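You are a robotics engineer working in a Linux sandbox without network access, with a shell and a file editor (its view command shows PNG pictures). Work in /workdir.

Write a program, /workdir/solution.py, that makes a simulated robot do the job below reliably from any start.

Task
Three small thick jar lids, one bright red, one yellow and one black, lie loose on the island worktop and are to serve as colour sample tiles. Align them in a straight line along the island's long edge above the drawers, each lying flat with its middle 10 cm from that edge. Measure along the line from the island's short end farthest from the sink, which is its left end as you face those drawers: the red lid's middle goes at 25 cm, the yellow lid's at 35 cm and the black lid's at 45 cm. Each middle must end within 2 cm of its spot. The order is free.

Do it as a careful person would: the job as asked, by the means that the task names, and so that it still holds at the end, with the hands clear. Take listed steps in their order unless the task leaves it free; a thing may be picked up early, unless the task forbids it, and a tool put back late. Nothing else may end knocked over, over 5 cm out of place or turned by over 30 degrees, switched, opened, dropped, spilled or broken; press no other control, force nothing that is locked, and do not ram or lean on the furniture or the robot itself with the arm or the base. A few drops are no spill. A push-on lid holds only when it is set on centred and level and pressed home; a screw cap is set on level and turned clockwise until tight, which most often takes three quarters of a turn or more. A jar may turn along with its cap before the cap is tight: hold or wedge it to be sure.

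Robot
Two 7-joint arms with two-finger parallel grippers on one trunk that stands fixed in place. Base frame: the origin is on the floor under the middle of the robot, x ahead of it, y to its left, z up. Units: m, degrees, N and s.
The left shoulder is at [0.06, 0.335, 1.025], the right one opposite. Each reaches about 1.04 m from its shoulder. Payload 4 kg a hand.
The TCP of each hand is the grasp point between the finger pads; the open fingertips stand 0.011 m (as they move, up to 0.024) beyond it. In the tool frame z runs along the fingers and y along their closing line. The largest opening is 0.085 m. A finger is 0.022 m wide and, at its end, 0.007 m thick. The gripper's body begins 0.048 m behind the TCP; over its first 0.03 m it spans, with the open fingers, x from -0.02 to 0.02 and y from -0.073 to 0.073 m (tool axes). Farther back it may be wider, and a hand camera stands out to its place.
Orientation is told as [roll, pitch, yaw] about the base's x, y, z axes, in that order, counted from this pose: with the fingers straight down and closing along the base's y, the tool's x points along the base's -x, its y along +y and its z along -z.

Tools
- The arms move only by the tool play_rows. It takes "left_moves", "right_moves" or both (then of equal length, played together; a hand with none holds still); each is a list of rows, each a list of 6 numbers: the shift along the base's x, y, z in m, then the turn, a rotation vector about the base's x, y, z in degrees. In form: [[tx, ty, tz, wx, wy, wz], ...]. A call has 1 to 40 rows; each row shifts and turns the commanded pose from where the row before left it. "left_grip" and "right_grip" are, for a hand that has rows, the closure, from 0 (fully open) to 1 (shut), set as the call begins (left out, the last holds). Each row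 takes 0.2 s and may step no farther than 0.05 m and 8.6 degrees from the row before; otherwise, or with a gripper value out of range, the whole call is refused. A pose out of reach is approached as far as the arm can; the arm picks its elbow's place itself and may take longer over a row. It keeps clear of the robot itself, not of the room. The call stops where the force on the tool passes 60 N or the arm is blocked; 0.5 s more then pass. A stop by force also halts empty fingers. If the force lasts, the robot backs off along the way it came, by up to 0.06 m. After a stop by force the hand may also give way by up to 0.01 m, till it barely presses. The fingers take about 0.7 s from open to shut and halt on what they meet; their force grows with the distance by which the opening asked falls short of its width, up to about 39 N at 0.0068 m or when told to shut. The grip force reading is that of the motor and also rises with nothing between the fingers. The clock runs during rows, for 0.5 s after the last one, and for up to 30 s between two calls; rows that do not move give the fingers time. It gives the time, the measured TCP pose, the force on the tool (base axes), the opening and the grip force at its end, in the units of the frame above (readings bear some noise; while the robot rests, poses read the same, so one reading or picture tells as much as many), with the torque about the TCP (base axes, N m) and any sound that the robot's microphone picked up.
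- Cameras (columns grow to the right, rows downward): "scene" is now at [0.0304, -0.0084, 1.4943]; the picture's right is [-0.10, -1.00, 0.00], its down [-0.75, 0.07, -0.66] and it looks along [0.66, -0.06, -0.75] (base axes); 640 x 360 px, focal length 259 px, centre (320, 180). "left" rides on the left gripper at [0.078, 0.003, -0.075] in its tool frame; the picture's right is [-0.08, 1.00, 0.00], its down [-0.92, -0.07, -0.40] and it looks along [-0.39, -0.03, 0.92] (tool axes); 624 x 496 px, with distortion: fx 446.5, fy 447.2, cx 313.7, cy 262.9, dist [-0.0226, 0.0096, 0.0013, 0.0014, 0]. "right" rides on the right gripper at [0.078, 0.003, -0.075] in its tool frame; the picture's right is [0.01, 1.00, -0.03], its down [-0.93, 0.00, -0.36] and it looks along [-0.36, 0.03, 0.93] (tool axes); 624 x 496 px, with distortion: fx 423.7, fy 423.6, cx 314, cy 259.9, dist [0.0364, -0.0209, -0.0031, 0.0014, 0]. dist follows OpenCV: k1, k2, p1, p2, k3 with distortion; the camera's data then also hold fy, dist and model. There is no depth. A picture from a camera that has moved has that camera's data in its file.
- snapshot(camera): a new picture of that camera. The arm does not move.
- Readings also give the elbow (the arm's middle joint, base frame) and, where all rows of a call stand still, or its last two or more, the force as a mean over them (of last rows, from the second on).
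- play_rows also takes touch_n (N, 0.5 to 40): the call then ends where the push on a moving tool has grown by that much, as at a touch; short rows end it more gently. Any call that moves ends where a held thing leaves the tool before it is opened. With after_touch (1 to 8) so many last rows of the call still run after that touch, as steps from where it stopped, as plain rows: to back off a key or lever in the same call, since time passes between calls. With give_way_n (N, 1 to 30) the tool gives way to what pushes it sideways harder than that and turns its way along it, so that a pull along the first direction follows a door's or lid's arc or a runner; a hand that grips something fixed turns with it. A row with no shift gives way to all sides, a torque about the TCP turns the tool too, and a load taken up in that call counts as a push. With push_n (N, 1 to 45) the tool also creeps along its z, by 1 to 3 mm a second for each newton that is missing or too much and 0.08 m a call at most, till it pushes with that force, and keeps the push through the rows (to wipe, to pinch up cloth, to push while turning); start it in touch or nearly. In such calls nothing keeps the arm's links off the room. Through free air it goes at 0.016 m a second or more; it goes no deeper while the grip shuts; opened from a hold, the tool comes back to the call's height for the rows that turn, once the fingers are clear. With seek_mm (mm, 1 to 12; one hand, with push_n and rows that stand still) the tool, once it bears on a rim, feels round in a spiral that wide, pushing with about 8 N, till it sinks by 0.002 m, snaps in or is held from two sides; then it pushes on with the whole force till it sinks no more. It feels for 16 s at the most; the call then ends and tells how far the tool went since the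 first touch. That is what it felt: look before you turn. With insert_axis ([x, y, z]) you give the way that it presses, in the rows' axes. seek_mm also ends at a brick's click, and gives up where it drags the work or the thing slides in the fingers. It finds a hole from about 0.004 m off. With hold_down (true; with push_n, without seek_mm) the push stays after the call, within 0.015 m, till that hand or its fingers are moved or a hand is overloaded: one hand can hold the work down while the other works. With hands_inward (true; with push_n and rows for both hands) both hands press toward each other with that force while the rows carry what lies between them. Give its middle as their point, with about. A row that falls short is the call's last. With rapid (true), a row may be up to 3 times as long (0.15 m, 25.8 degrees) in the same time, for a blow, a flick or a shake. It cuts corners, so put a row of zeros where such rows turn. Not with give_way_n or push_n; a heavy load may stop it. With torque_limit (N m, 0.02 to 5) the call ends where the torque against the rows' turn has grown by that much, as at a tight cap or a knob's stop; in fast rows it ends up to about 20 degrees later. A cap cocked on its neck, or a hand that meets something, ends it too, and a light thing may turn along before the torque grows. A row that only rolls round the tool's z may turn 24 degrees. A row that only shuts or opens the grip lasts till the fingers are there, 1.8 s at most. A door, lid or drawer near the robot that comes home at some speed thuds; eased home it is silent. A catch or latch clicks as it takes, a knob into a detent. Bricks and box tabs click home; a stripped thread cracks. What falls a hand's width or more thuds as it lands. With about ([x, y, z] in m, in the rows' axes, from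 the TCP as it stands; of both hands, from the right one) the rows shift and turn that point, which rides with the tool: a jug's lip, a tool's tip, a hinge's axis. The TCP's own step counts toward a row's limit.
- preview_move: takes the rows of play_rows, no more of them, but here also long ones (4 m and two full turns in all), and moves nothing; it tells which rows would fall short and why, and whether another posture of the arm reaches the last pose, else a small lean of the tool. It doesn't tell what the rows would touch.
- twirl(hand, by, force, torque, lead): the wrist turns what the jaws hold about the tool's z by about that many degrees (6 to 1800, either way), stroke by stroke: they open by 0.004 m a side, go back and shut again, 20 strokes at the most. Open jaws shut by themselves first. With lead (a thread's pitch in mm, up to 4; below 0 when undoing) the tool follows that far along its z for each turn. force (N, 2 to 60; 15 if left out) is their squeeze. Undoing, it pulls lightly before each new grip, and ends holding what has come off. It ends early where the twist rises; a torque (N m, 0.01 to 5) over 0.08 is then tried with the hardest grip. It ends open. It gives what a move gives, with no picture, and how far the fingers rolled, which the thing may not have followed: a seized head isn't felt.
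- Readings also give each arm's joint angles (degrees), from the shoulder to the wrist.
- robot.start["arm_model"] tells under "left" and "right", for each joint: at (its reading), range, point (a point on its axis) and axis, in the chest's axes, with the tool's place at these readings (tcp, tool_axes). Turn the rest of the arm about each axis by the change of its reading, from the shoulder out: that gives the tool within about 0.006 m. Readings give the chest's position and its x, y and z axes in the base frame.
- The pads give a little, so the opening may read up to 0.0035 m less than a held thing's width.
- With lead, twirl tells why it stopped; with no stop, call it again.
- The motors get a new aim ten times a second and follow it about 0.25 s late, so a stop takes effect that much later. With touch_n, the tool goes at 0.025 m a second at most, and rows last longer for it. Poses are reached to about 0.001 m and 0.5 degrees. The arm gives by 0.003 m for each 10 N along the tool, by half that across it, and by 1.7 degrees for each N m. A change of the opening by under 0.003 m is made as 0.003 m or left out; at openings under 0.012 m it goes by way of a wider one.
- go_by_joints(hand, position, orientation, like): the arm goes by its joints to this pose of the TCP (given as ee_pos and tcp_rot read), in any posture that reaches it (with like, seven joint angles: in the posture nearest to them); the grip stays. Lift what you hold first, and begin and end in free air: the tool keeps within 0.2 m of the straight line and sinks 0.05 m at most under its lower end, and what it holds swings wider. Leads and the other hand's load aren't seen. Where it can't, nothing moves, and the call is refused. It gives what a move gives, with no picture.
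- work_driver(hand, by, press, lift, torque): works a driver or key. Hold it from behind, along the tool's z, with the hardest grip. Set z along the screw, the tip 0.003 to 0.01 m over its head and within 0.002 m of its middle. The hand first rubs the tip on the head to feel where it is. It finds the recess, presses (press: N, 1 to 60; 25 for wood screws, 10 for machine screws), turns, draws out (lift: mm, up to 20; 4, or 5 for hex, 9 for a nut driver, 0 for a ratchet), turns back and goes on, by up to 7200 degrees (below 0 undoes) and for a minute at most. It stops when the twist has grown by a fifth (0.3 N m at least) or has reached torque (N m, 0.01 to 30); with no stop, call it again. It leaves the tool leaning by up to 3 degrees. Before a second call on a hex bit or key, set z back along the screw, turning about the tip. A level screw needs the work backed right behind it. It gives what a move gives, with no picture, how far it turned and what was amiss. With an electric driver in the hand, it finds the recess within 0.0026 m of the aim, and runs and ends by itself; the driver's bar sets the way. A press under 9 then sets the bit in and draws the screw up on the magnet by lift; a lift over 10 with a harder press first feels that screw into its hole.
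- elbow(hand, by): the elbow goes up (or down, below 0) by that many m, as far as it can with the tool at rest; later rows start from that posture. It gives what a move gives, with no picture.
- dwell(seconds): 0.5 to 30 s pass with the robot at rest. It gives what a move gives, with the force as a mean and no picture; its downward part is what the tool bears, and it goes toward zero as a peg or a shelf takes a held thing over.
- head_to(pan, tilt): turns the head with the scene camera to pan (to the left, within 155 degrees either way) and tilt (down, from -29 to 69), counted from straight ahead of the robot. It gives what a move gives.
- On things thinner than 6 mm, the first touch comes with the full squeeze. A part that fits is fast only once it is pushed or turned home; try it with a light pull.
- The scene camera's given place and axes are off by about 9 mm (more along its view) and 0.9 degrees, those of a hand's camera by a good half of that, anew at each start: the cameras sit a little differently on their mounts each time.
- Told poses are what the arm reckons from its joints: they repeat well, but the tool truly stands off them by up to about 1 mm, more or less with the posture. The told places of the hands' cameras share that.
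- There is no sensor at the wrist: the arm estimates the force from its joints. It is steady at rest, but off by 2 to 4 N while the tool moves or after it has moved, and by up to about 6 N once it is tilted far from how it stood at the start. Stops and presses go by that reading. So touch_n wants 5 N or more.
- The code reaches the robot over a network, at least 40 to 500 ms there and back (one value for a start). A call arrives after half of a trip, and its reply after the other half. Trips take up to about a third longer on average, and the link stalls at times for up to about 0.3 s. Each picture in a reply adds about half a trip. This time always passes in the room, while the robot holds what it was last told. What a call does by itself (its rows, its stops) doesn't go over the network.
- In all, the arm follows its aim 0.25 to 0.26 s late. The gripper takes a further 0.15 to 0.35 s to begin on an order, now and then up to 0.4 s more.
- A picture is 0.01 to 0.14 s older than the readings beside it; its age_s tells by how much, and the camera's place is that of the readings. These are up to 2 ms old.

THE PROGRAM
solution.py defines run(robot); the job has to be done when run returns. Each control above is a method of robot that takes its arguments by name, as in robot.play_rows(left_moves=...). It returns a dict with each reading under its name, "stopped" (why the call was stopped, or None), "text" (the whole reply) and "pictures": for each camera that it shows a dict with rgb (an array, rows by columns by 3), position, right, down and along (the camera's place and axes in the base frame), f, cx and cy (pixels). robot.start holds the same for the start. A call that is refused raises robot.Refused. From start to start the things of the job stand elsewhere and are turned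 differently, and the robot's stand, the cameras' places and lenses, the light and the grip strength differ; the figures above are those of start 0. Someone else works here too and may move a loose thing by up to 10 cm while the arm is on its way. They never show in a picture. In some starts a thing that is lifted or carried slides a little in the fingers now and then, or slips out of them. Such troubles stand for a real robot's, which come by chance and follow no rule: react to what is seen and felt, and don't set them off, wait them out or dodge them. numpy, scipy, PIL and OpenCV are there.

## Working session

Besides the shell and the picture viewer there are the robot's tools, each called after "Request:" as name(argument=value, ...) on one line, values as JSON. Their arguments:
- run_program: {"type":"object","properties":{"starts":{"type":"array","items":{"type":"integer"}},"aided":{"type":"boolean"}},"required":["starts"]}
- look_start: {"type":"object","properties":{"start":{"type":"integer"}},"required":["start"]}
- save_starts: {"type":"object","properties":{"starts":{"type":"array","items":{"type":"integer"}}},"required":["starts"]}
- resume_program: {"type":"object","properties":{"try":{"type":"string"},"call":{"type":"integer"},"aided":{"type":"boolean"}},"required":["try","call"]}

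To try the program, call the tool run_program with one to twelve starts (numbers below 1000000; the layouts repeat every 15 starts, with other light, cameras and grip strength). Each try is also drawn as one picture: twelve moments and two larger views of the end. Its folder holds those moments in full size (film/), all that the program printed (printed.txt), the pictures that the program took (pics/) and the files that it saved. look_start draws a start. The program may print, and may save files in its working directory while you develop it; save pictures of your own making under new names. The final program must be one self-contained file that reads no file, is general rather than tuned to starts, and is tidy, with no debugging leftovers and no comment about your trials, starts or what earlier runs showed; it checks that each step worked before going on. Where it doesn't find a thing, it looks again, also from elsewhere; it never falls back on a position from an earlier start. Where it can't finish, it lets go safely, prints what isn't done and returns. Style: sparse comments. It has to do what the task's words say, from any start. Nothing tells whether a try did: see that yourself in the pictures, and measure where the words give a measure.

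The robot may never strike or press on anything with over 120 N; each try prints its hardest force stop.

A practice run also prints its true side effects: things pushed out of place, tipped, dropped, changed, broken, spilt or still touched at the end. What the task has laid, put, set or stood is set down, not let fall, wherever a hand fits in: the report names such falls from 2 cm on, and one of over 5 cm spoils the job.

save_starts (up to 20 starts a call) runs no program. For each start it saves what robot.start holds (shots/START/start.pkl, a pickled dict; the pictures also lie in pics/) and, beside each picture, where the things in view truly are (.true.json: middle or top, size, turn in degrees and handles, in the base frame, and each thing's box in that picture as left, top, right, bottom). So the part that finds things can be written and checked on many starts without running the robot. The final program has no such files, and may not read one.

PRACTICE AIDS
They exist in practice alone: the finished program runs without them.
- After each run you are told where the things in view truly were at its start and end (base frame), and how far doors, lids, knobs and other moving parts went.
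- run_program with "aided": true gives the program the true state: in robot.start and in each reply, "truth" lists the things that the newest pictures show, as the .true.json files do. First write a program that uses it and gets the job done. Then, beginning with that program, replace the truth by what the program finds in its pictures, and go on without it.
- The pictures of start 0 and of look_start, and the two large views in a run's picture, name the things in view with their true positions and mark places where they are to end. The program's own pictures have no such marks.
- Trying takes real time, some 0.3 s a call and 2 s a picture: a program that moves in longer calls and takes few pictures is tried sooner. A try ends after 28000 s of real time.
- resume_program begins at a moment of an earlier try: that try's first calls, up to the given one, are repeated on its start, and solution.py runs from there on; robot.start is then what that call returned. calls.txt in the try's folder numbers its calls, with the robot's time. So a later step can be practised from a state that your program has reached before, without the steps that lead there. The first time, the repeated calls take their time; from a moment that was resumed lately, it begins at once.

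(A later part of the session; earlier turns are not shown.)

```bash
cd /workdir && cat -n dev/main.py
```

```text
     1	"""Lay three jar lids in a row along the front edge of the island worktop."""
     2	from collections import namedtuple
     3	from itertools import combinations, product
     4	
     5	import cv2
     6	import numpy as np
     7	from scipy.optimize import least_squares
     8	from scipy.spatial.transform import Rotation
     9	
    10	# Worktop coordinates: (from the left end, from the front edge).
    11	SPOTS = {"red": (0.25, 0.10), "yellow": (0.35, 0.10), "black": (0.45, 0.10)}
    12	RIM_HEIGHT = 0.008
    13	LID_RADII_MM = range(12, 20)
    14	EDGE_ROUNDING = 0.0025
    15	WORK_RADIUS = 1.1
    16	TOLERANCE = 0.008
    17	ATTEMPTS = 16
    18	
    19	SIDES = {"left": 1, "right": -1}
    20	FULL_OPENING = 0.085
    21	FINGER_ROOM = 0.013
    22	FINGER_REACH = 0.024
    23	FINGER_HALF_WIDTH = 0.011
    24	TIP_CLEARANCE = 0.002
    25	CARRY_HEIGHT = 0.025
    26	TRAVEL_HEIGHT = 0.08
    27	TOUCH_FORCE = 7
    28	
    29	UP = np.array([0.0, 0.0, 1.0])
    30	FINGERS_DOWN = np.diag([-1.0, 1.0, -1.0])
    31	
    32	Lid = namedtuple("Lid", "xy diameter score")
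    33	
    34	
    35	class Failure(Exception):
    36	    """A step did not work."""
    37	
    38	
    39	def distance(a, b):
    40	    return float(np.linalg.norm(np.subtract(a, b)))
    41	
    42	
    43	def direction(degrees):
    44	    return np.array([np.cos(np.radians(degrees)), np.sin(np.radians(degrees))])
    45	
    46	
    47	def grid(first, second):
    48	    return np.stack(np.meshgrid(first, second, indexing="ij"), axis=-1)
    49	
    50	
    51	def blur(image, sigma):
    52	    return cv2.GaussianBlur(image, (0, 0), sigma)
    53	
    54	
    55	class View:
    56	    """A hand camera's picture; `error` corrects its told pose (turn, shift, in its own axes)."""
    57	
    58	    def __init__(self, camera, picture, error):
    59	        self.camera, self.error = camera, error
    60	        self.image = np.log(np.asarray(picture["rgb"], np.float32) + 8)
    61	        self.told_axes = np.column_stack([picture[k] for k in ("right", "down", "along")])
    62	        self.told_position = np.asarray(picture["position"], float)
    63	        self.focal = np.array([picture["f"], picture.get("fy", picture["f"])])
    64	        self.centre = np.array([picture["cx"], picture["cy"]])
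    65	        self.dist = np.asarray(picture.get("dist", np.zeros(5)), float)
    66	
    67	    def pose(self):
    68	        return (self.told_position + self.told_axes @ self.error[3:],
    69	                self.told_axes @ cv2.Rodrigues(self.error[:3])[0])
    70	
    71	    def undistort(self, pixels):
    72	        seen = (np.reshape(pixels, (-1, 1, 2)) - self.centre) / self.focal
    73	        return cv2.undistortPoints(seen, np.eye(3), self.dist).reshape(-1, 2)
    74	
    75	    def on_plane(self, rays, z):
    76	        position, axes = self.pose()
    77	        along = rays @ axes[:, :2].T + axes[:, 2]
    78	        return position[:2] + along[:, :2] * (z - position[2]) / along[:, 2:]
    79	
    80	    def sample(self, points, z):
    81	        """Log colours at a grid of points of a level plane, and which of them are in view."""
    82	        position, axes = self.pose()
    83	        local = (points - position[:2]) @ axes[:2] + (z - position[2]) * axes[2]
    84	        depth = np.maximum(local[..., 2], 1e-3)
    85	        x, y = np.clip(local[..., 0] / depth, -1.2, 1.2), np.clip(local[..., 1] / depth, -1.2, 1.2)
    86	        k1, k2, p1, p2, k3 = self.dist
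    87	        r2 = x * x + y * y
    88	        radial = 1 + r2 * (k1 + r2 * (k2 + r2 * k3))
    89	        col = (x * radial + 2 * p1 * x * y + p2 * (r2 + 2 * x * x)) * self.focal[0] + self.centre[0]
    90	        row = (y * radial + 2 * p2 * x * y + p1 * (r2 + 2 * y * y)) * self.focal[1] + self.centre[1]
    91	        rows, cols = self.image.shape[:2]
    92	        seen = (col > 3) & (col < cols - 4) & (row > 3) & (row < rows - 4)
    93	        return cv2.remap(self.image, np.float32(col), np.float32(row), cv2.INTER_LINEAR,
    94	                         borderMode=cv2.BORDER_REPLICATE), seen
    95	
    96	    def features(self):
    97	        grey = self.image.mean(axis=2)
    98	        speckle = np.uint8(np.clip(128 + 900 * (blur(grey, 0.7) - blur(grey, 8)), 0, 255))
    99	        points, descriptors = cv2.SIFT_create(2500).detectAndCompute(speckle, None)
   100	        if len(points) < 20:
   101	            raise Failure(f"the {self.camera} camera shows no detail")
   102	        return self.undistort([p.pt for p in points]), descriptors
   103	
   104	
   105	class Worktop:
   106	    """The worktop's height and corner, and the cameras' mounting errors, from overlapping views."""
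   107	
   108	    def __init__(self):
   109	        self.mounts = {hand: np.zeros(6) for hand in SIDES}
   110	        self.features = {}
   111	        self.links = []
   112	        self.z = self.corner = self.turn = None
   113	
   114	    @staticmethod
   115	    def axes(turn):
   116	        return np.array([direction(turn - 90), direction(turn)])
   117	
   118	    def to_base(self, place):
   119	        return self.corner + np.asarray(place) @ self.axes(self.turn)
   120	
   121	    def from_base(self, xy):
   122	        return (xy - self.corner) @ self.axes(self.turn).T
   123	
   124	    def add(self, view):
   125	        """Match the view's speckle with that of the earlier views; True if any fits."""
   126	        rays, descriptors = view.features()
   127	        known = len(self.links)
   128	        for other, (other_rays, other_descriptors) in self.features.items():
   129	            if distance(view.told_position, other.told_position) < 0.04:
   130	                continue
   131	            pairs = cv2.BFMatcher().knnMatch(descriptors, other_descriptors, k=2)
   132	            good = [best for best, second in pairs if best.distance < 0.8 * second.distance]
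   133	            a, b = rays[[m.queryIdx for m in good]], other_rays[[m.trainIdx for m in good]]
   134	            gap = view.on_plane(a, 0) - other.on_plane(b, 0)
   135	            closing = gap - view.on_plane(a, 1) + other.on_plane(b, 1)
   136	            heights = (gap * closing).sum(axis=1) / ((closing ** 2).sum(axis=1) + 1e-12)
   137	            raised = np.flatnonzero((heights > 0.5) & (heights < view.told_position[2] - 0.14))
   138	            if len(raised) < 30:
   139	                continue
   140	            plane, inliers = cv2.findHomography(a[raised], b[raised], cv2.RANSAC, 0.004)
   141	            if plane is not None and inliers.sum() >= 30:
   142	                flat = raised[inliers.ravel() > 0]
   143	                some = flat[np.linspace(0, len(flat) - 1, 30).astype(int)]
   144	                self.links.append((view, a[some], other, b[some], np.median(heights[flat])))
   145	        self.features[view] = rays, descriptors
   146	        return len(self.links) > known
   147	
   148	    def calibrate(self):
   149	        """Find the height and the camera errors at which all matches meet on one level plane."""
   150	        if not self.links:
   151	            raise Failure("the worktop was not seen")
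   152	        mount_scale = np.repeat([0.01, 0.005], 3)
   153	        pose_scale = np.repeat([0.0015, 0.0005], 3)
   154	
   155	        def residuals(x):
   156	            self.z = x[0]
   157	            errors = x[1:].reshape(-1, 6)
   158	            self.mounts = dict(zip(self.mounts, errors[:2] * mount_scale))
   159	            for view, own in zip(self.features, errors[2:] * pose_scale):
   160	                view.error = self.mounts[view.camera] + own
   161	            gaps = [v.on_plane(a, self.z) - w.on_plane(b, self.z) for v, a, w, b, _ in self.links]
   162	            return np.concatenate([np.ravel(gaps) / 0.0007, x[1:]])
   163	
   164	        guess = np.zeros(13 + 6 * len(self.features))
   165	        guess[0] = np.median([link[-1] for link in self.links])
   166	        fit = least_squares(residuals, guess, loss="soft_l1", f_scale=2, x_scale="jac", max_nfev=40)
   167	        if np.median(np.abs(residuals(fit.x))) > 2:
   168	            raise Failure("the views of the worktop do not agree")
   169	
   170	    def evidence(self, points):
   171	        """Above 0 where the views show the same speckle at worktop height, below 0 where they differ."""
   172	        layers = []
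   173	        for view in self.features:
   174	            image, seen = view.sample(points, self.z)
   175	            grey = image.mean(axis=2)
   176	            speckle = blur(grey, 0.6) - blur(grey, 1.8)
   177	            layers.append((speckle / np.sqrt(blur(speckle ** 2, 2) + 1e-5), np.float32(seen)))
   178	        agreement, pairs = np.zeros((2, *points.shape[:2]), np.float32)
   179	        for (a, seen_a), (b, seen_b) in combinations(layers, 2):
   180	            agreement += a * b * seen_a * seen_b
   181	            pairs += seen_a * seen_b
   182	        return np.clip(blur(agreement / np.maximum(pairs, 1), 1.5) - 0.25, -0.2, 0.2) * (pairs > 0)
   183	
   184	    def find_corner(self):
   185	        """Fit the front and left edges; True if both were seen with free space beyond them."""
   186	        step = 0.002
   187	        points = grid(np.arange(0.1, 1.1, step), np.arange(-0.6, 1.0, step))
   188	        evidence = self.evidence(points)
   189	        places, weights = points[evidence != 0], evidence[evidence != 0]
   190	        best = -np.inf
   191	        for turn in np.arange(-35, 35.1, 1.0):
   192	            cells = np.round(places @ self.axes(turn).T / step).astype(int)
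   193	            far = cells.max(axis=0)
   194	            cells = far - cells
   195	            shape = cells.max(axis=0) + 1
   196	            sums = np.bincount(np.ravel_multi_index(cells.T, shape), weights, shape.prod())
   197	            sums = sums.reshape(shape).cumsum(axis=0).cumsum(axis=1)
   198	            if sums.max() > best:
   199	                best, self.turn = sums.max(), turn
   200	                self.corner = (far - np.unravel_index(sums.argmax(), shape)) * step @ self.axes(turn)
   201	        local = self.from_base(places)
   202	        for across, along in (local.T, local.T[::-1]):
   203	            beside = (along > 0) & (along < 0.2)
   204	            for side in (1, -1):
   205	                strip = weights[beside & (np.abs(across - side * 0.02) < 0.01)]
   206	                if (side * strip > 0).sum() * step ** 2 < 0.6 * 0.2 * 0.02:
   207	                    return False
   208	        self.sharpen_corner()
   209	        return True
   210	
   211	    def sharpen_corner(self):
   212	        """Move both edges onto the strongest straight step in colour close to them."""
   213	        offsets = np.arange(-0.012, 0.0121, 0.0005)
   214	        front = grid(np.arange(540) * 0.001 + 0.01, offsets)
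   215	        left = grid(np.arange(300) * 0.001 + 0.01, offsets)[..., ::-1]
   216	        fits = []
   217	        for turn in self.turn + np.arange(-2, 2.01, 0.1):
   218	            strength = np.zeros((2, len(offsets)))
   219	            for view, (edge, strip) in product(self.features, enumerate((left, front))):
   220	                image, seen = view.sample(self.corner + strip @ self.axes(turn), self.z)
   221	                pieces = image.reshape(-1, 30, len(offsets), 3).mean(axis=1)
   222	                whole = seen.reshape(len(pieces), -1).all(axis=1)
   223	                steps = np.linalg.norm(np.gradient(pieces, axis=1), axis=2)[whole]
   224	                strength[edge] += (steps / (steps.mean(axis=1, keepdims=True) + 0.005)).sum(axis=0)
   225	            fits.append((strength.max(axis=1).sum(), turn, offsets[strength.argmax(axis=1)]))
   226	        _, self.turn, shift = max(fits, key=lambda fit: fit[0])
   227	        self.corner = self.corner + (shift - EDGE_ROUNDING) @ self.axes(self.turn)
   228	
   229	
   230	def edge_maps(image, seen, normals):
   231	    """For each normal, how clearly the colour steps across it, from 0 to 1."""
   232	    first, second = np.gradient(blur(image, 0.7), axis=(0, 1))
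   233	    aa, ab, bb = ((a * b).sum(axis=2) for a, b in ((first, first), (first, second), (second, second)))
   234	    grain = 2 * float(np.median(np.sqrt(aa + bb)[seen])) + 0.01
   235	    for a, b in normals.astype(np.float32):
   236	        across = a * a * aa + 2 * a * b * ab + b * b * bb
   237	        step = np.maximum(np.sqrt(np.abs(across)) - 1.5 * np.sqrt(np.abs(aa + bb - across)), 0)
   238	        yield step / (step + grain) * seen
   239	
   240	
   241	def colour_name(face):
   242	    """Name a lid's face from its log colours relative to the worktop."""
   243	    red, green, blue = middle = np.median(face, axis=0)
   244	    if np.percentile(np.abs(face - middle)[:, 0], 85) > 0.4:
   245	        return None
   246	    if red - green > 0.25 and green - blue < 0.6 * (red - green):
   247	        return "red"
   248	    if green - blue > 0.25 and red - green > -0.2:
   249	        return "yellow"
   250	    return "black" if middle.mean() < -0.12 else None
   251	
   252	
   253	def find_lids(view, worktop):
   254	    """The clearest flat-lying disc of each colour on the worktop, found by its round rim."""
   255	    span = np.arange(-400, 400) * 0.001
   256	    points = view.on_plane(np.zeros((1, 2)), worktop.z)[0] + grid(span, span)
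   257	    image, seen = view.sample(points, worktop.z + RIM_HEIGHT)
   258	    seen &= (worktop.from_base(points).min(axis=2) > -0.02) & (np.linalg.norm(points, axis=2) < WORK_RADIUS)
   259	    if seen.sum() < 5000:
   260	        return {}
   261	    crop = np.ix_(seen.any(axis=1), seen.any(axis=0))
   262	    points, image, seen = points[crop], image[crop], seen[crop]
   263	    normals = direction(np.arange(0, 360, 12)).T
   264	    scores = np.zeros((len(LID_RADII_MM), *seen.shape), np.float32)
   265	    for normal, edge in zip(normals, edge_maps(image, seen, normals)):
   266	        for score, radius in zip(scores, LID_RADII_MM):
   267	            shift = np.column_stack([np.eye(2), -radius * normal[::-1]])
   268	            score += cv2.warpAffine(edge, shift, edge.shape[::-1]) / len(normals)
   269	    best = scores.max(axis=0)
   270	    inset = cv2.distanceTransform(np.pad(np.uint8(seen), 1), cv2.DIST_L2, 3)[1:-1, 1:-1]
   271	    peaks = (best > 0.58) & (best == cv2.dilate(best, np.ones((25, 25)))) & (inset > max(LID_RADII_MM))
   272	    ground = np.median(image[seen], axis=0)
   273	    lids = {}
   274	    for row, col in sorted(zip(*np.nonzero(peaks)), key=lambda peak: -best[peak]):
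   275	        radius = LID_RADII_MM[scores[:, row, col].argmax()] * 0.001
   276	        face = np.linalg.norm(points - points[row, col], axis=2) < 0.8 * radius
   277	        colour = colour_name(image[face] - ground)
   278	        if colour:
   279	            lids.setdefault(colour, Lid(points[row, col], 2 * radius, best[row, col]))
   280	    return lids
< truncated lines 282-368 >
...es), **options)
   368	
   369	    def park(self, hand):
   370	        """Elbow up and wrist in the middle of its range, beside the work."""
   371	        self.hand = hand
   372	        position, axes = np.array([0.45, 0.42 * SIDES[hand], 1.2]), tool_axes(0, 20)
   373	        angles = Rotation.from_matrix(axes @ FINGERS_DOWN).as_euler("xyz", degrees=True)
   374	        try:
   375	            self.state = self.robot.go_by_joints(hand=hand, position=position.tolist(),
   376	                                                 orientation=angles.tolist(), like=[0, 0, 0, 85, 0, 75, 0])
   377	        except self.robot.Refused:
   378	            self.move((position, tool_axes(-60 * SIDES[hand], 10)))
   379	        if distance(self.pose()[0], position) > 0.01 or distance(self.pose()[1], axes) > 0.1:
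   380	            self.move((position, axes))
   381	
   382	    def use(self, hand):
   383	        if hand != self.hand:
   384	            self.park(self.hand)
   385	            self.hand = hand
   386	
   387	    def aim_camera(self, target, way, swing=0):
   388	        """Put the camera that far from the target, as nearly above it as the arm reaches."""
   389	        place, along = self.camera[self.hand]
   390	        heading = 0.3 * self.bearing(self.hand, target[:2]) + swing
   391	        for lean in range(22, 66, 4):
   392	            axes = tool_axes(heading, lean)
   393	            position = target - axes @ (way * along + place)
   394	            if self.reaches(self.hand, position, axes):
   395	                return self.move((position, axes), opening=FULL_OPENING, slack=0.1)
   396	        return False
   397	
   398	
   399	class Job:
   400	    def __init__(self, robot):
   401	        self.robot, self.arms, self.worktop = robot, Arms(robot), Worktop()
   402	        self.lids = {}
   403	        self.felt_z = {}
   404	        self.misses = dict.fromkeys(SPOTS, 0)
   405	
   406	    def view(self):
   407	        hand = self.arms.hand
   408	        return View(hand, self.robot.snapshot(camera=hand)["pictures"][hand], self.worktop.mounts[hand])
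   409	
   410	    def aim(self, place, way, swing=0):
   411	        return self.arms.aim_camera(np.append(self.worktop.to_base(place), self.worktop.z), way, swing)
   412	
   413	    def survey(self):
   414	        """Measure the worktop from differently turned views, following it to its front left corner."""
   415	        arms, worktop = self.arms, self.worktop
   416	        arms.park("right")
   417	        arms.park("left")
   418	        for x, y, heading in ((0.58, 0.15, 40), (0.58, 0.03, -10), (0.6, 0.27, -55),
   419	                              (0.68, 0.2, -15), (0.64, 0.1, -25), (0.48, 0.1, 0)):
   420	            arms.move((np.array([x, y, 1.2]), tool_axes(heading, 20)), opening=FULL_OPENING, slack=0.1)
   421	            worktop.add(self.view())
   422	            if len(worktop.links) >= 3:
   423	                break
   424	        worktop.calibrate()
   425	        worktop.find_corner()
   426	        matched = set()
   427	        for way in (0.29, 0.34, 0.24, 0.38):
   428	            for hand, place, swing in (("left", (0.0, 0.1), 0), ("left", (0.1, 0.03), 0),
   429	                                       ("right", (0.45, 0.05), 40), ("right", (0.35, 0.08), -10)):
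   430	                arms.use(hand)
   431	                if self.aim(place, way, swing) and worktop.add(self.view()):
   432	                    matched.add(hand)
   433	            worktop.calibrate()
   434	            if worktop.find_corner() and matched == set(SIDES):
   435	                return
   436	        raise Failure("the worktop's front left corner was not found")
   437	
   438	    def look(self):
   439	        found = find_lids(self.view(), self.worktop)
   440	        self.lids.update(found)
   441	        return found
   442	
   443	    def look_for_all(self):
   444	        """Find all lids anew from above, and from other places while one is missing."""
   445	        self.lids = {}
   446	        hands = sorted(SIDES, key=lambda hand: hand != self.arms.hand)
   447	        near = ((0.33, 0.12), (0.2, 0.2), (0.48, 0.2), (0.35, 0.05))
   448	        far = ((0.1, 0.08), (0.12, 0.38), (0.38, 0.38), (0.65, 0.35), (0.7, 0.1))
   449	        for places, hand in product((near, far), hands):
   450	            self.arms.use(hand)
   451	            for place in places:
   452	                if self.aim(place, 0.38):
   453	                    self.look()
   454	                if len(self.lids) == len(SPOTS):
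   455	                    return
   456	
   457	    def spot(self, colour):
   458	        return self.worktop.to_base(SPOTS[colour])
   459	
   460	    def unplaced(self):
   461	        return [colour for colour in SPOTS if colour not in self.lids
   462	                or distance(self.lids[colour].xy, self.spot(colour)) > TOLERANCE]
   463	
   464	    def room(self, colour, points):
   465	        """The least distance from the points to the rim of a lid of another colour."""
   466	        return min((np.linalg.norm(points - lid.xy, axis=-1).min() - lid.diameter / 2
   467	                    for other, lid in self.lids.items() if other != colour), default=1.0)
   468	
   469	    def free_place(self, colour, near):
   470	        places = [self.worktop.to_base((along, 0.165)) for along in np.arange(0.15, 0.56, 0.025)]
   471	        return min((xy for xy in places if self.room(colour, xy) > 0.045), key=lambda xy: distance(xy, near))
   472	
   473	    def next_move(self):
   474	        """A lid whose spot is free, or else one that is in the way and a place to put it aside."""
   475	        waiting = [colour for colour in self.unplaced() if colour in self.lids]
   476	        if not waiting:
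   477	            raise Failure("a lid was not found")
   478	        free = [c for c in waiting if self.room(c, self.spot(c)) > self.lids[c].diameter / 2 + 0.012]
   479	        if free:
   480	            colour = max(free, key=lambda c: (-self.misses[c], self.room(c, np.linspace(self.lids[c].xy, self.spot(c)))))
   481	            return colour, self.spot(colour)
   482	        colour = min(waiting, key=lambda c: min(distance(self.lids[c].xy, self.spot(other))
   483	                                                for other in SPOTS if other != c))
   484	        return colour, self.free_place(colour, self.lids[colour].xy)
   485	
   486	    def best_heading(self, colour, xy, hand, lean):
   487	        """Cost and heading of the reachable grip at xy that best keeps the fingers off the other lids."""
   488	        half = self.lids[colour].diameter / 2
   489	        across = np.linspace(half, half + FINGER_ROOM + 0.015, 6)
   490	        fingers = grid(np.append(across, -across), np.linspace(-0.016, 0.016, 5))
   491	        liked = (0, 0, 30, -30, 60, -60)[self.misses[colour] % 6]
   492	        options = [(np.inf, 0)]
   493	        for swing in range(-90, 91, 10):
   494	            heading = self.arms.bearing(hand, xy) + swing
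   495	            if self.arms.reaches(hand, *grasp_pose(xy, self.worktop.z + TRAVEL_HEIGHT, heading, lean)):
   496	                room = self.room(colour, xy + fingers @ Worktop.axes(heading))
   497	                options.append((0.2 * abs(swing - liked) + 4000 * max(0, 0.008 - room), heading))
   498	        return min(options)
   499	
   500	    def plan(self, colour, goal):
   501	        """One hand and one lean for taking and setting down, so that the lid stays level."""
   502	        options = []
   503	        for hand, lean in product(SIDES, range(15, 46, 5)):
   504	            take_cost, take = self.best_heading(colour, self.lids[colour].xy, hand, lean)
   505	            put_cost, put = self.best_heading(colour, goal, hand, lean)
   506	            options.append((take_cost + put_cost + lean + 7 * (hand != self.arms.hand), hand, lean, take, put))
   507	        cost, *best = min(options)
   508	        return best if np.isfinite(cost) else None
   509	
   510	    def detour(self, colour, start, goal):
   511	        """A point to pass through, so that a lid is not carried over another or near the edge."""
   512	        def cost(via):
   513	            room = self.room(colour, np.vstack([np.linspace(start, via)[15:], np.linspace(via, goal)[:-15]]))
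   514	            return np.hypot(distance(start, via), distance(via, goal)) + 10 * max(0, 0.03 - room)
   515	
   516	        offsets = np.linspace(-0.06, 0.06, 9)
   517	        points = (start + goal) / 2 + grid(offsets[offsets < 0.02], offsets).reshape(-1, 2)
   518	        return min(points[self.worktop.from_base(points).min(axis=1) > 0.06], key=cost, default=goal)
   519	
   520	    def feel_worktop(self, colour, goal, heading, lean):
   521	        """Touch the free goal with the fingertips until two touches agree on its height."""
   522	        arms, heights = self.arms, []
   523	        arms.move(grasp_pose(goal, self.worktop.z + TRAVEL_HEIGHT, heading, lean),
   524	                  grasp_pose(goal, self.worktop.z + 0.035, heading, lean), opening=self.lids[colour].diameter)
   525	        for _ in range(4):
   526	            if arms.move_tips_to(self.worktop.z - 0.025, touch=True):
   527	                break
   528	            heights.append(arms.tip_z())
   529	            if len(heights) > 1 and abs(heights[-1] - heights[-2]) < 0.001:
   530	                self.felt_z[arms.hand] = np.mean(heights[-2:])
   531	                self.rise()
   532	                return
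   533	            arms.move_tips_to(heights[-1] + 0.008)
   534	        raise Failure("the worktop was not felt")
   535	
   536	    def rise(self):
   537	        if self.arms.tip_z() < self.worktop.z + TRAVEL_HEIGHT - 0.005:
   538	            self.arms.move_tips_to(self.worktop.z + TRAVEL_HEIGHT, speed=0.1)
   539	
   540	    def check_hold(self, colour):
   541	        if abs(self.arms.opening() - self.lids[colour].diameter) > 0.007:
   542	            raise Failure(f"the {colour} lid is not in the fingers")
   543	
   544	    def take(self, colour, heading, lean):
   545	        arms, lid = self.arms, self.lids[colour]
   546	        z = self.felt_z[arms.hand] + TIP_CLEARANCE
   547	        arms.move(grasp_pose(lid.xy, self.worktop.z + TRAVEL_HEIGHT, heading, lean),
   548	                  grasp_pose(lid.xy, z + CARRY_HEIGHT, heading, lean), opening=lid.diameter + 2 * FINGER_ROOM)
   549	        if colour not in self.look() or distance(self.lids[colour].xy, lid.xy) > 0.01:
   550	            raise Failure(f"the {colour} lid is no longer where it was seen")
   551	        xy = self.lids[colour].xy
   552	        arms.move(grasp_pose(xy, z + 0.015, heading, lean), grasp_pose(xy, z, heading, lean), touch=True)
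   553	        if arms.tip_z() > z + 0.002:
   554	            raise Failure(f"the fingers met something beside the {colour} lid")
   555	        arms.move(grasp_pose(xy, z, heading, lean), opening=0)
   556	        self.check_hold(colour)
   557	
   558	    def bring(self, colour, start, goal, heading, lean):
   559	        """Carry the lid low and lower it at the goal; True if it came down to the worktop."""
   560	        arms = self.arms
   561	        z = self.felt_z[arms.hand] + TIP_CLEARANCE
   562	        arms.move_tips_to(z + CARRY_HEIGHT, speed=0.05)
   563	        self.check_hold(colour)
   564	        way = [grasp_pose(xy, z + CARRY_HEIGHT, heading, lean) for xy in (self.detour(colour, start, goal), goal)]
   565	        arms.move(*(way if arms.reaches(arms.hand, *way[0]) else way[1:]), speed=0.1)
   566	        self.check_hold(colour)
   567	        arms.move(grasp_pose(goal, z - 0.0005, heading, lean), touch=True)
   568	        self.check_hold(colour)
   569	        return arms.tip_z() < z + 0.006
   570	
   571	    def transfer(self, colour, goal):
   572	        plan = self.plan(colour, goal)
   573	        if not plan:
   574	            # Hand over by way of a place straight ahead, which both arms reach.
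   575	            goal = self.free_place(colour, np.array([goal[0], 0]))
   576	            plan = self.plan(colour, goal)
   577	        if not plan:
   578	            raise Failure(f"the {colour} lid is out of reach")
   579	        hand, lean, take_heading, put_heading = plan
   580	        self.arms.use(hand)
   581	        if hand not in self.felt_z:
   582	            self.feel_worktop(colour, goal, put_heading, lean)
   583	        self.take(colour, take_heading, lean)
   584	        origin = self.lids[colour].xy
   585	        if not self.bring(colour, origin, goal, put_heading, lean):
   586	            self.bring(colour, goal, origin, take_heading, lean)
   587	            raise Failure(f"something lies where the {colour} lid is to go")
   588	        self.let_go()
   589	        if colour not in self.look():
   590	            raise Failure(f"the {colour} lid is not seen where it was set down")
   591	
   592	    def let_go(self):
   593	        """Set down what the fingers may hold, open them and lift the hand clear."""
   594	        arms = self.arms
   595	        if arms.shut and arms.opening() > 0.005:
   596	            z = self.felt_z[arms.hand] + TIP_CLEARANCE
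   597	            if arms.tip_z() > z + 0.002:
   598	                arms.move_tips_to(z, touch=True)
   599	            wider = min(arms.opening() + 2 * FINGER_ROOM, FULL_OPENING)
   600	            arms.move(arms.pose(), opening=wider)
   601	            if arms.opening() < wider - FINGER_ROOM:
   602	                raise Failure("the fingers did not open")
   603	        self.rise()
   604	
   605	    def arrange(self):
   606	        """Move lids until a fresh look from above shows all of them on their spots."""
   607	        unsure = True
   608	        for _ in range(ATTEMPTS):
   609	            if unsure or not self.unplaced():
   610	                self.look_for_all()
   611	                if not self.unplaced():
   612	                    return
   613	            colour, goal = self.next_move()
   614	            try:
   615	                self.transfer(colour, goal)
   616	                unsure = False
   617	            except (Failure, self.robot.Refused) as trouble:
   618	                print(f"Looking again: {trouble}")
   619	                self.let_go()
   620	                self.misses[colour] += 1
   621	                if self.misses[colour] % 2 == 0:
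   622	                    self.felt_z.clear()
   623	                unsure = True
   624	        self.look_for_all()
   625	
   626	
   627	def run(robot):
   628	    job = Job(robot)
   629	    try:
   630	        job.survey()
   631	        job.arrange()
   632	    except (Failure, robot.Refused) as trouble:
   633	        print(f"Stopped: {trouble}")
   634	    if job.unplaced():
   635	        print("Not done: these lids are not known to be on their spots:", ", ".join(job.unplaced()))
   636	    else:
   637	        print("Done: all three lids lie on their spots.")
```

```bash
cd /workdir && cat dev/trace.py dev/stage.py dev/score.py dev/load.py dev/t5.py dev/mont3.py; ls runs dev
```

```text
def LOG(*a):
    print(*a, file=open("moves.txt", "a"))
_move, _look, _plan = Arms.move, Job.look, Job.plan
def move(self, *poses, **k):
    try: return _move(self, *poses, **k)
    finally:
        s, h = self.state, self.hand
        LOG(s['clock'], h, s[h+'_ee_pos'], 'err', np.round((self.pose()[0]-poses[-1][0])*1e3, 1), 'tip %.4f' % self.tip_z(), 'w', self.opening(), 'F', s[h+'_wrist_force'], k.get('touch', ''), (s['stopped'] or '')[:70], 'J', s[h+'_joint angles'])
def look(self):
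    f = _look(self)
    LOG('look', {c: (np.round(self.worktop.from_base(l.xy)*1e3).tolist(), round(l.diameter*1e3), round(float(getattr(l, 'score', 0)), 2)) for c, l in f.items()})
    return f
def plan(self, c, g):
    p = _plan(self, c, g); LOG('plan', c, np.round(self.worktop.from_base(g)*1e3), p and [p[0], *np.round(p[1:]).tolist()]); return p
Arms.move, Job.look, Job.plan = move, look, plan


def run(robot):
    job = Job(robot); job.survey(); job.look_for_all(); W = job.worktop
    def truth(tag):
        T = robot.snapshot(camera=job.arms.hand)['truth']
        print(tag, [(np.round(W.from_base(np.array(t['centre'][:2]))*1e3).tolist(), t['tilt']) for t in T if t['name'] == 'jar lid'])
    def put(moves):
        for c, p in moves:
            for _ in range(3):
                try: job.transfer(c, W.to_base(p)); break
                except Failure as e: print('  staging:', e); job.let_go(); job.look_for_all()
    def solve(tag):
        LOG('=== solve', tag); job.misses = dict.fromkeys(SPOTS, 0)
        try: job.arrange()
        except Failure as e: print('FAIL', e)
        truth(tag); LOG('=== stage')
    put([('black', (.25, .1)), ('yellow', (.45, .1)), ('red', (.36, .11))]); solve('swap')
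    put([('black', (.3, .17)), ('yellow', (.305, .138)), ('red', (.31, .202))]); solve('crowd')
    put([('black', (.33, .285)), ('red', (.43, .295)), ('yellow', (.19, .265))]); solve('far')
    put([('yellow', (.085, .15)), ('black', (.32, .05)), ('red', (.535, .2))]); solve('wide')
    # stale beliefs: a finger lands on the lid, the fingers close on nothing, the goal is occupied
    real = Job.look
    for tag, off in (('finger-on-lid', (.03, 0)), ('rim', (0, .018))):
        job.lids['red'] = job.lids['red']._replace(xy=W.to_base(W.from_base(job.lids['red'].xy) + off))
        Job.look = lambda self: self.lids
        try: job.transfer('red', W.to_base((.2, .15)))
        except Failure as e: print('  stale:', e); job.let_go()
        Job.look = real; solve(tag)
    goal = job.lids['yellow'].xy + [.004, .008]
    try: job.transfer('black', goal)
    except Failure as e: print('  stale:', e); job.let_go()
    solve('occupied')
# stdin lines: start  red_x red_y  yellow_x yellow_y  black_x black_y (true end positions)
import sys,json,numpy as np
ref=np.array([[.698,-.118],[.665,.121],[.687,-.008]]); goal=np.array([[.606,.061],[.607,-.039],[.608,-.139]])
def goals(s):
    s%=15
    if s==10: P=np.array([[.75,-.151],[.74,.09],[.749,-.041]])
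    else: P=np.array([t['centre'][:2] for t in json.load(open(f'/workdir/shots/{s}/pics/000_scene.true.json'))['things'] if t['name']=='jar lid'])
    c=lambda a:a[:,0]+1j*a[:,1]
    a,b=c(ref),c(P); r=((b-b.mean())*np.conj(a-a.mean())).sum(); r/=abs(r)
    g=(c(goal)-a.mean())*r+b.mean(); return np.c_[g.real,g.imag]
if __name__=='__main__':
  for l in sys.stdin:
    v=l.split()
    if not v: continue
    g=goals(int(v[0])); e=(np.array(v[1:],float).reshape(3,2)-g)*1e3
    print(v[0],'err mm',np.round(np.linalg.norm(e,axis=1),1),'mean',np.round(e.mean(0),1),'red goal',np.round(g[0],3))
import glob,json,os,pickle,sys,numpy as np,cv2
sys.path.insert(0,'dev')
import vision
from vision import *
def views(d):
    out=[]
    for f in sorted(glob.glob(d+'/pics/*.png')):
        n=os.path.basename(f)[:-4]
        if n.startswith('000') or 'scene' in n: continue
        p=json.load(open(f[:-4]+'.json')); p['rgb']=cv2.imread(f)[:,:,::-1]
        v=View(n.split('_')[1],p,np.zeros(6)); v.name=f; out.append(v)
    return out
def load(d,n=7):
    V=views(d); W=Worktop(); c='dev/cache_'+os.path.basename(d)+'.pkl'
    if not os.path.exists(c):
        for v in V[:n]: W.add(v)
        W.calibrate(); assert W.find_corner()
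        pickle.dump((W.mounts,W.z,W.corner,W.turn),open(c,'wb'))
    W.mounts,W.z,W.corner,W.turn=pickle.load(open(c,'rb'))
    for v in V: v.error=W.mounts[v.camera]
    return V,W
import glob,cv2,numpy as np,re
ims=[]
for s in (18,27,25):
    d=f'runs/006_start{s}'
    L=open(d+'/moves.txt').read().splitlines()
    fs=sorted([f for f in glob.glob(d+'/pics/*.png') if '/000_' not in f],key=lambda f:int(f.split('/')[-1].split('_')[0]))[7:]
    k=0; want=None; miss=[]
    for l in L:
        if l.startswith('plan'): want=l.split()[1]
        if l.startswith('=== stage'): k+=1
        if l.startswith('look'):
            if want and want not in l: miss.append((fs[k],want))
            want=None; k+=1
    print(s,k,len(fs),[(f.split('/')[-1],c) for f,c in miss])
    for f,c in miss[::max(1,len(miss)//4)][:4]:
        im=cv2.imread(f)[196:,112:512].copy(); cv2.putText(im,f'{s} '+f.split('/')[-1],(10,20),0,.6,(0,0,255),2); ims.append(im)
while len(ims)%4: ims.append(ims[0]*0)
cv2.imwrite('dev/m.png',np.vstack([np.hstack(ims[i:i+4]) for i in range(0,len(ims),4)]))
import sys,glob,cv2,numpy as np
fs=sorted(glob.glob(sys.argv[1]+'/pics/*.png'))
sc=float(sys.argv[2]) if len(sys.argv)>2 else .65
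a=int(sys.argv[3]) if len(sys.argv)>3 else 0
b=int(sys.argv[4]) if len(sys.argv)>4 else 99
ims=[]
for f in fs[a:b]:
    im=cv2.resize(cv2.imread(f),(624,496)); cv2.putText(im,f.split('/')[-1][:-4],(10,30),0,1,(0,0,255),2)
    ims.append(cv2.resize(im,None,fx=sc,fy=sc,interpolation=cv2.INTER_AREA))
n=int(1650//ims[0].shape[1])
while len(ims)%n: ims.append(ims[0]*0)
cv2.imwrite('dev/m.png',np.vstack([np.hstack(ims[i:i+n]) for i in range(0,len(ims),n)]))
dev:
build.sh
cache_003_start0.pkl
cache_003_start10.pkl
cache_003_start11.pkl
cache_003_start17.pkl
cache_003_start19.pkl
cache_003_start2.pkl
cache_003_start3.pkl
cache_003_start4.pkl
cache_003_start5.pkl
cache_003_start6.pkl
cache_003_start8.pkl
cache_003_start9.pkl
cache_004_start0.pkl
cache_004_start3.pkl
cache_004_start6.pkl
cache_004_start8.pkl
cache_005_start0.pkl
cache_005_start101.pkl
cache_005_start103.pkl
cache_005_start107.pkl
cache_006_start27.pkl
load.py
m.png
m_a.png
m_b.png
m_l.png
main.py
mont.py
mont2.py
mont3.py
mont4.py
motion.py
score.py
stage.py
t1.py
t2.py
t3.py
t4.py
t5.py
t6.py
trace.py
vision.py

runs:
002_start0
003_start0
003_start10
003_start11
003_start17
003_start19
003_start2
003_start3
003_start4
003_start5
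003_start6
003_start8
003_start9
004_start0
004_start3
004_start6
004_start8
005_start0
005_start101
005_start102
005_start103
005_start104
005_start106
005_start107
005_start109
005_start110
005_start6
006_start18
006_start25
006_start27
```

```bash
cd /workdir && sed -n 280,370p dev/main.py
```

```text
    return lids


def tool_axes(heading, lean):
    """Fingers leaning out toward the heading, with the camera on their far side."""
    ahead = np.append(direction(heading), 0)
    cos, sin = direction(lean)
    x, z = cos * ahead + sin * UP, sin * ahead - cos * UP
    return np.column_stack([x, np.cross(z, x), z])


def tip_offset(axes):
    """From the TCP to the lowest edge of the fingertips."""
    return axes @ [-FINGER_HALF_WIDTH, 0, FINGER_REACH]


def grasp_pose(xy, tip_z, heading, lean):
    """The more the fingers lean, the nearer to their lowest edge the lid's middle is taken."""
    axes = tool_axes(heading, lean)
    tip = xy - direction(heading) * FINGER_HALF_WIDTH * (1 - lean / 45)
    return np.append(tip, tip_z) - tip_offset(axes), axes


class Arms:
    """Moves one hand at a time while the other waits at its own side."""

    def __init__(self, robot):
        self.robot, self.state = robot, robot.start
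        self.hand, self.shut = "left", False
        self.shoulder, self.arm_length, self.hand_length, self.camera = {}, {}, {}, {}
        for hand in SIDES:
            model, picture = robot.start["arm_model"][hand], robot.start["pictures"][hand]
            shoulder, elbow, wrist = model["point"][1::2]
            self.shoulder[hand] = np.add(robot.start["chest position"], shoulder)
            self.arm_length[hand] = distance(shoulder, elbow) + distance(elbow, wrist)
            self.hand_length[hand] = distance(wrist, model["tcp"])
            position, axes = self.pose(hand)
            self.camera[hand] = axes.T @ (picture["position"] - position), axes.T @ picture["along"]

    def pose(self, hand=None):
        hand = hand or self.hand
        turn = Rotation.from_euler("xyz", self.state[f"{hand}_tcp_rot"], degrees=True)
        return np.array(self.state[f"{hand}_ee_pos"]), turn.as_matrix() @ FINGERS_DOWN

    def tip_z(self):
        position, axes = self.pose()
        return (position + tip_offset(axes))[2]

    def opening(self):
        return self.state[f"{self.hand}_grip_width"]

    def bearing(self, hand, xy):
        x, y = xy - self.shoulder[hand][:2]
        return np.degrees(np.arctan2(y, x))

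    def reaches(self, hand, position, axes):
        wrist = position - self.hand_length[hand] * axes[:, 2]
        return 0.45 < distance(wrist, self.shoulder[hand]) / self.arm_length[hand] < 0.975

    def move(self, *poses, speed=0.2, opening=None, touch=False, slack=0.005):
        """Go through the poses; with touch, a contact ends the move and the result is False."""
        rows, (position, axes) = [], self.pose()
        for goal, goal_axes in poses:
            shift = goal - position
            turn = Rotation.from_matrix(goal_axes @ axes.T).as_rotvec(degrees=True)
            count = int(max(np.linalg.norm(shift) / (0.2 * speed), np.linalg.norm(turn) / 8)) + 1
            rows += [(np.append(shift, turn) / count).tolist()] * count
            position, axes = goal, goal_axes
        rows += [[0.0] * 6] * 2
        options = {"touch_n": TOUCH_FORCE} if touch else {}
        if opening is not None:
            options[f"{self.hand}_grip"] = float(1 - opening / FULL_OPENING)
            rows += [[0.0] * 6] * (6 - len(rows))
            self.shut = opening == 0
        for first in range(0, len(rows), 40):
            options[f"{self.hand}_moves"] = rows[first:first + 40]
            self.state = self.robot.play_rows(**options)
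            if self.state["stopped"] and touch:
                return False
            if self.state["stopped"]:
                raise Failure(self.state["stopped"])
        if distance(self.pose()[0], position) > slack:
            raise Failure(f"the {self.hand} hand fell short of its goal")
        return True

    def move_tips_to(self, z, **options):
        position, axes = self.pose()
        return self.move((position + (z - self.tip_z()) * UP, axes), **options)

    def park(self, hand):
        """Elbow up and wrist in the middle of its range, beside the work."""
```

```bash
cd /workdir && python dev/t5.py; cat runs/006_start18/printed.txt; cat shots/3/pics/000_scene.true.json | head -60
```

```text
18 95 95 [('205_left.png', 'black'), ('221_left.png', 'black'), ('375_left.png', 'black'), ('380_left.png', 'black'), ('396_right.png', 'red')]
27 144 144 [('310_right.png', 'red'), ('333_right.png', 'red'), ('380_right.png', 'red'), ('454_right.png', 'red'), ('459_right.png', 'red'), ('469_right.png', 'red'), ('475_right.png', 'red'), ('485_right.png', 'red'), ('503_right.png', 'red'), ('508_right.png', 'red'), ('518_right.png', 'red'), ('523_right.png', 'red'), ('534_right.png', 'red'), ('559_right.png', 'red'), ('569_right.png', 'red'), ('574_right.png', 'red'), ('600_right.png', 'red'), ('605_right.png', 'red'), ('616_right.png', 'red'), ('621_right.png', 'red'), ('631_right.png', 'red'), ('649_right.png', 'red'), ('654_right.png', 'red'), ('664_right.png', 'red')]
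25 116 116 [('449_right.png', 'black'), ('454_right.png', 'black'), ('464_right.png', 'black'), ('470_right.png', 'black'), ('480_right.png', 'black'), ('485_right.png', 'black'), ('496_right.png', 'black'), ('501_right.png', 'black'), ('511_right.png', 'black'), ('516_right.png', 'black'), ('527_right.png', 'black'), ('532_right.png', 'black'), ('542_right.png', 'black'), ('548_right.png', 'black'), ('558_right.png', 'black'), ('563_right.png', 'black')]
Looking again: stopped in row 5 (right hand): the held thing left the tool; the commanded pose is now the measured one
swap [([250.0, 100.0], 0), ([350.0, 102.0], 0), ([451.0, 98.0], 0)]
Looking again: the black lid is no longer where it was seen
Looking again: the black lid is no longer where it was seen
Looking again: stopped in row 5 (left hand): the held thing left the tool; the commanded pose is now the measured one
crowd [([246.0, 102.0], 0), ([351.0, 102.0], 0), ([450.0, 100.0], 0)]
  staging: stopped in row 14 (left hand): the held thing left the tool; the commanded pose is now the measured one
Looking again: stopped in row 9 (left hand): the held thing left the tool; the commanded pose is now the measured one
far [([251.0, 99.0], 0), ([350.0, 99.0], 180), ([449.0, 99.0], 0)]
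  staging: stopped in row 8 (left hand): the held thing left the tool; the commanded pose is now the measured one
  staging: the black lid is no longer where it was seen
  staging: the black lid is no longer where it was seen
  staging: stopped in row 9 (right hand): the held thing left the tool; the commanded pose is now the measured one
  staging: the red lid is no longer where it was seen
wide [([251.0, 99.0], 180), ([348.0, 98.0], 180), ([451.0, 99.0], 180)]
  stale: the fingers met something beside the red lid
finger-on-lid [([251.0, 99.0], 180), ([348.0, 98.0], 180), ([451.0, 99.0], 180)]
  stale: the red lid is not in the fingers
rim [([251.0, 101.0], 180), ([348.0, 98.0], 180), ([451.0, 99.0], 180)]
  stale: something lies where the black lid is to go
occupied [([251.0, 101.0], 180), ([348.0, 98.0], 180), ([451.0, 99.0], 180)]
{"time_s": 0.0, "things": [{"name": "jar lid", "centre": [0.779, -0.083, 0.896], "size": [0.03, 0.03, 0.011], "yaw": -84.0, "tilt": 0, "foot_top_z": [0.89, 0.901], "box": [433, 224, 443, 232]}, {"name": "jar lid", "centre": [0.725, 0.153, 0.896], "size": [0.03, 0.03, 0.011], "yaw": -84.0, "tilt": 0, "foot_top_z": [0.89, 0.901]}, {"name": "jar lid", "centre": [0.758, 0.025, 0.896], "size": [0.03, 0.03, 0.011], "yaw": -84.0, "tilt": 0, "foot_top_z": [0.89, 0.901], "box": [400, 219, 410, 227]}]}
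```

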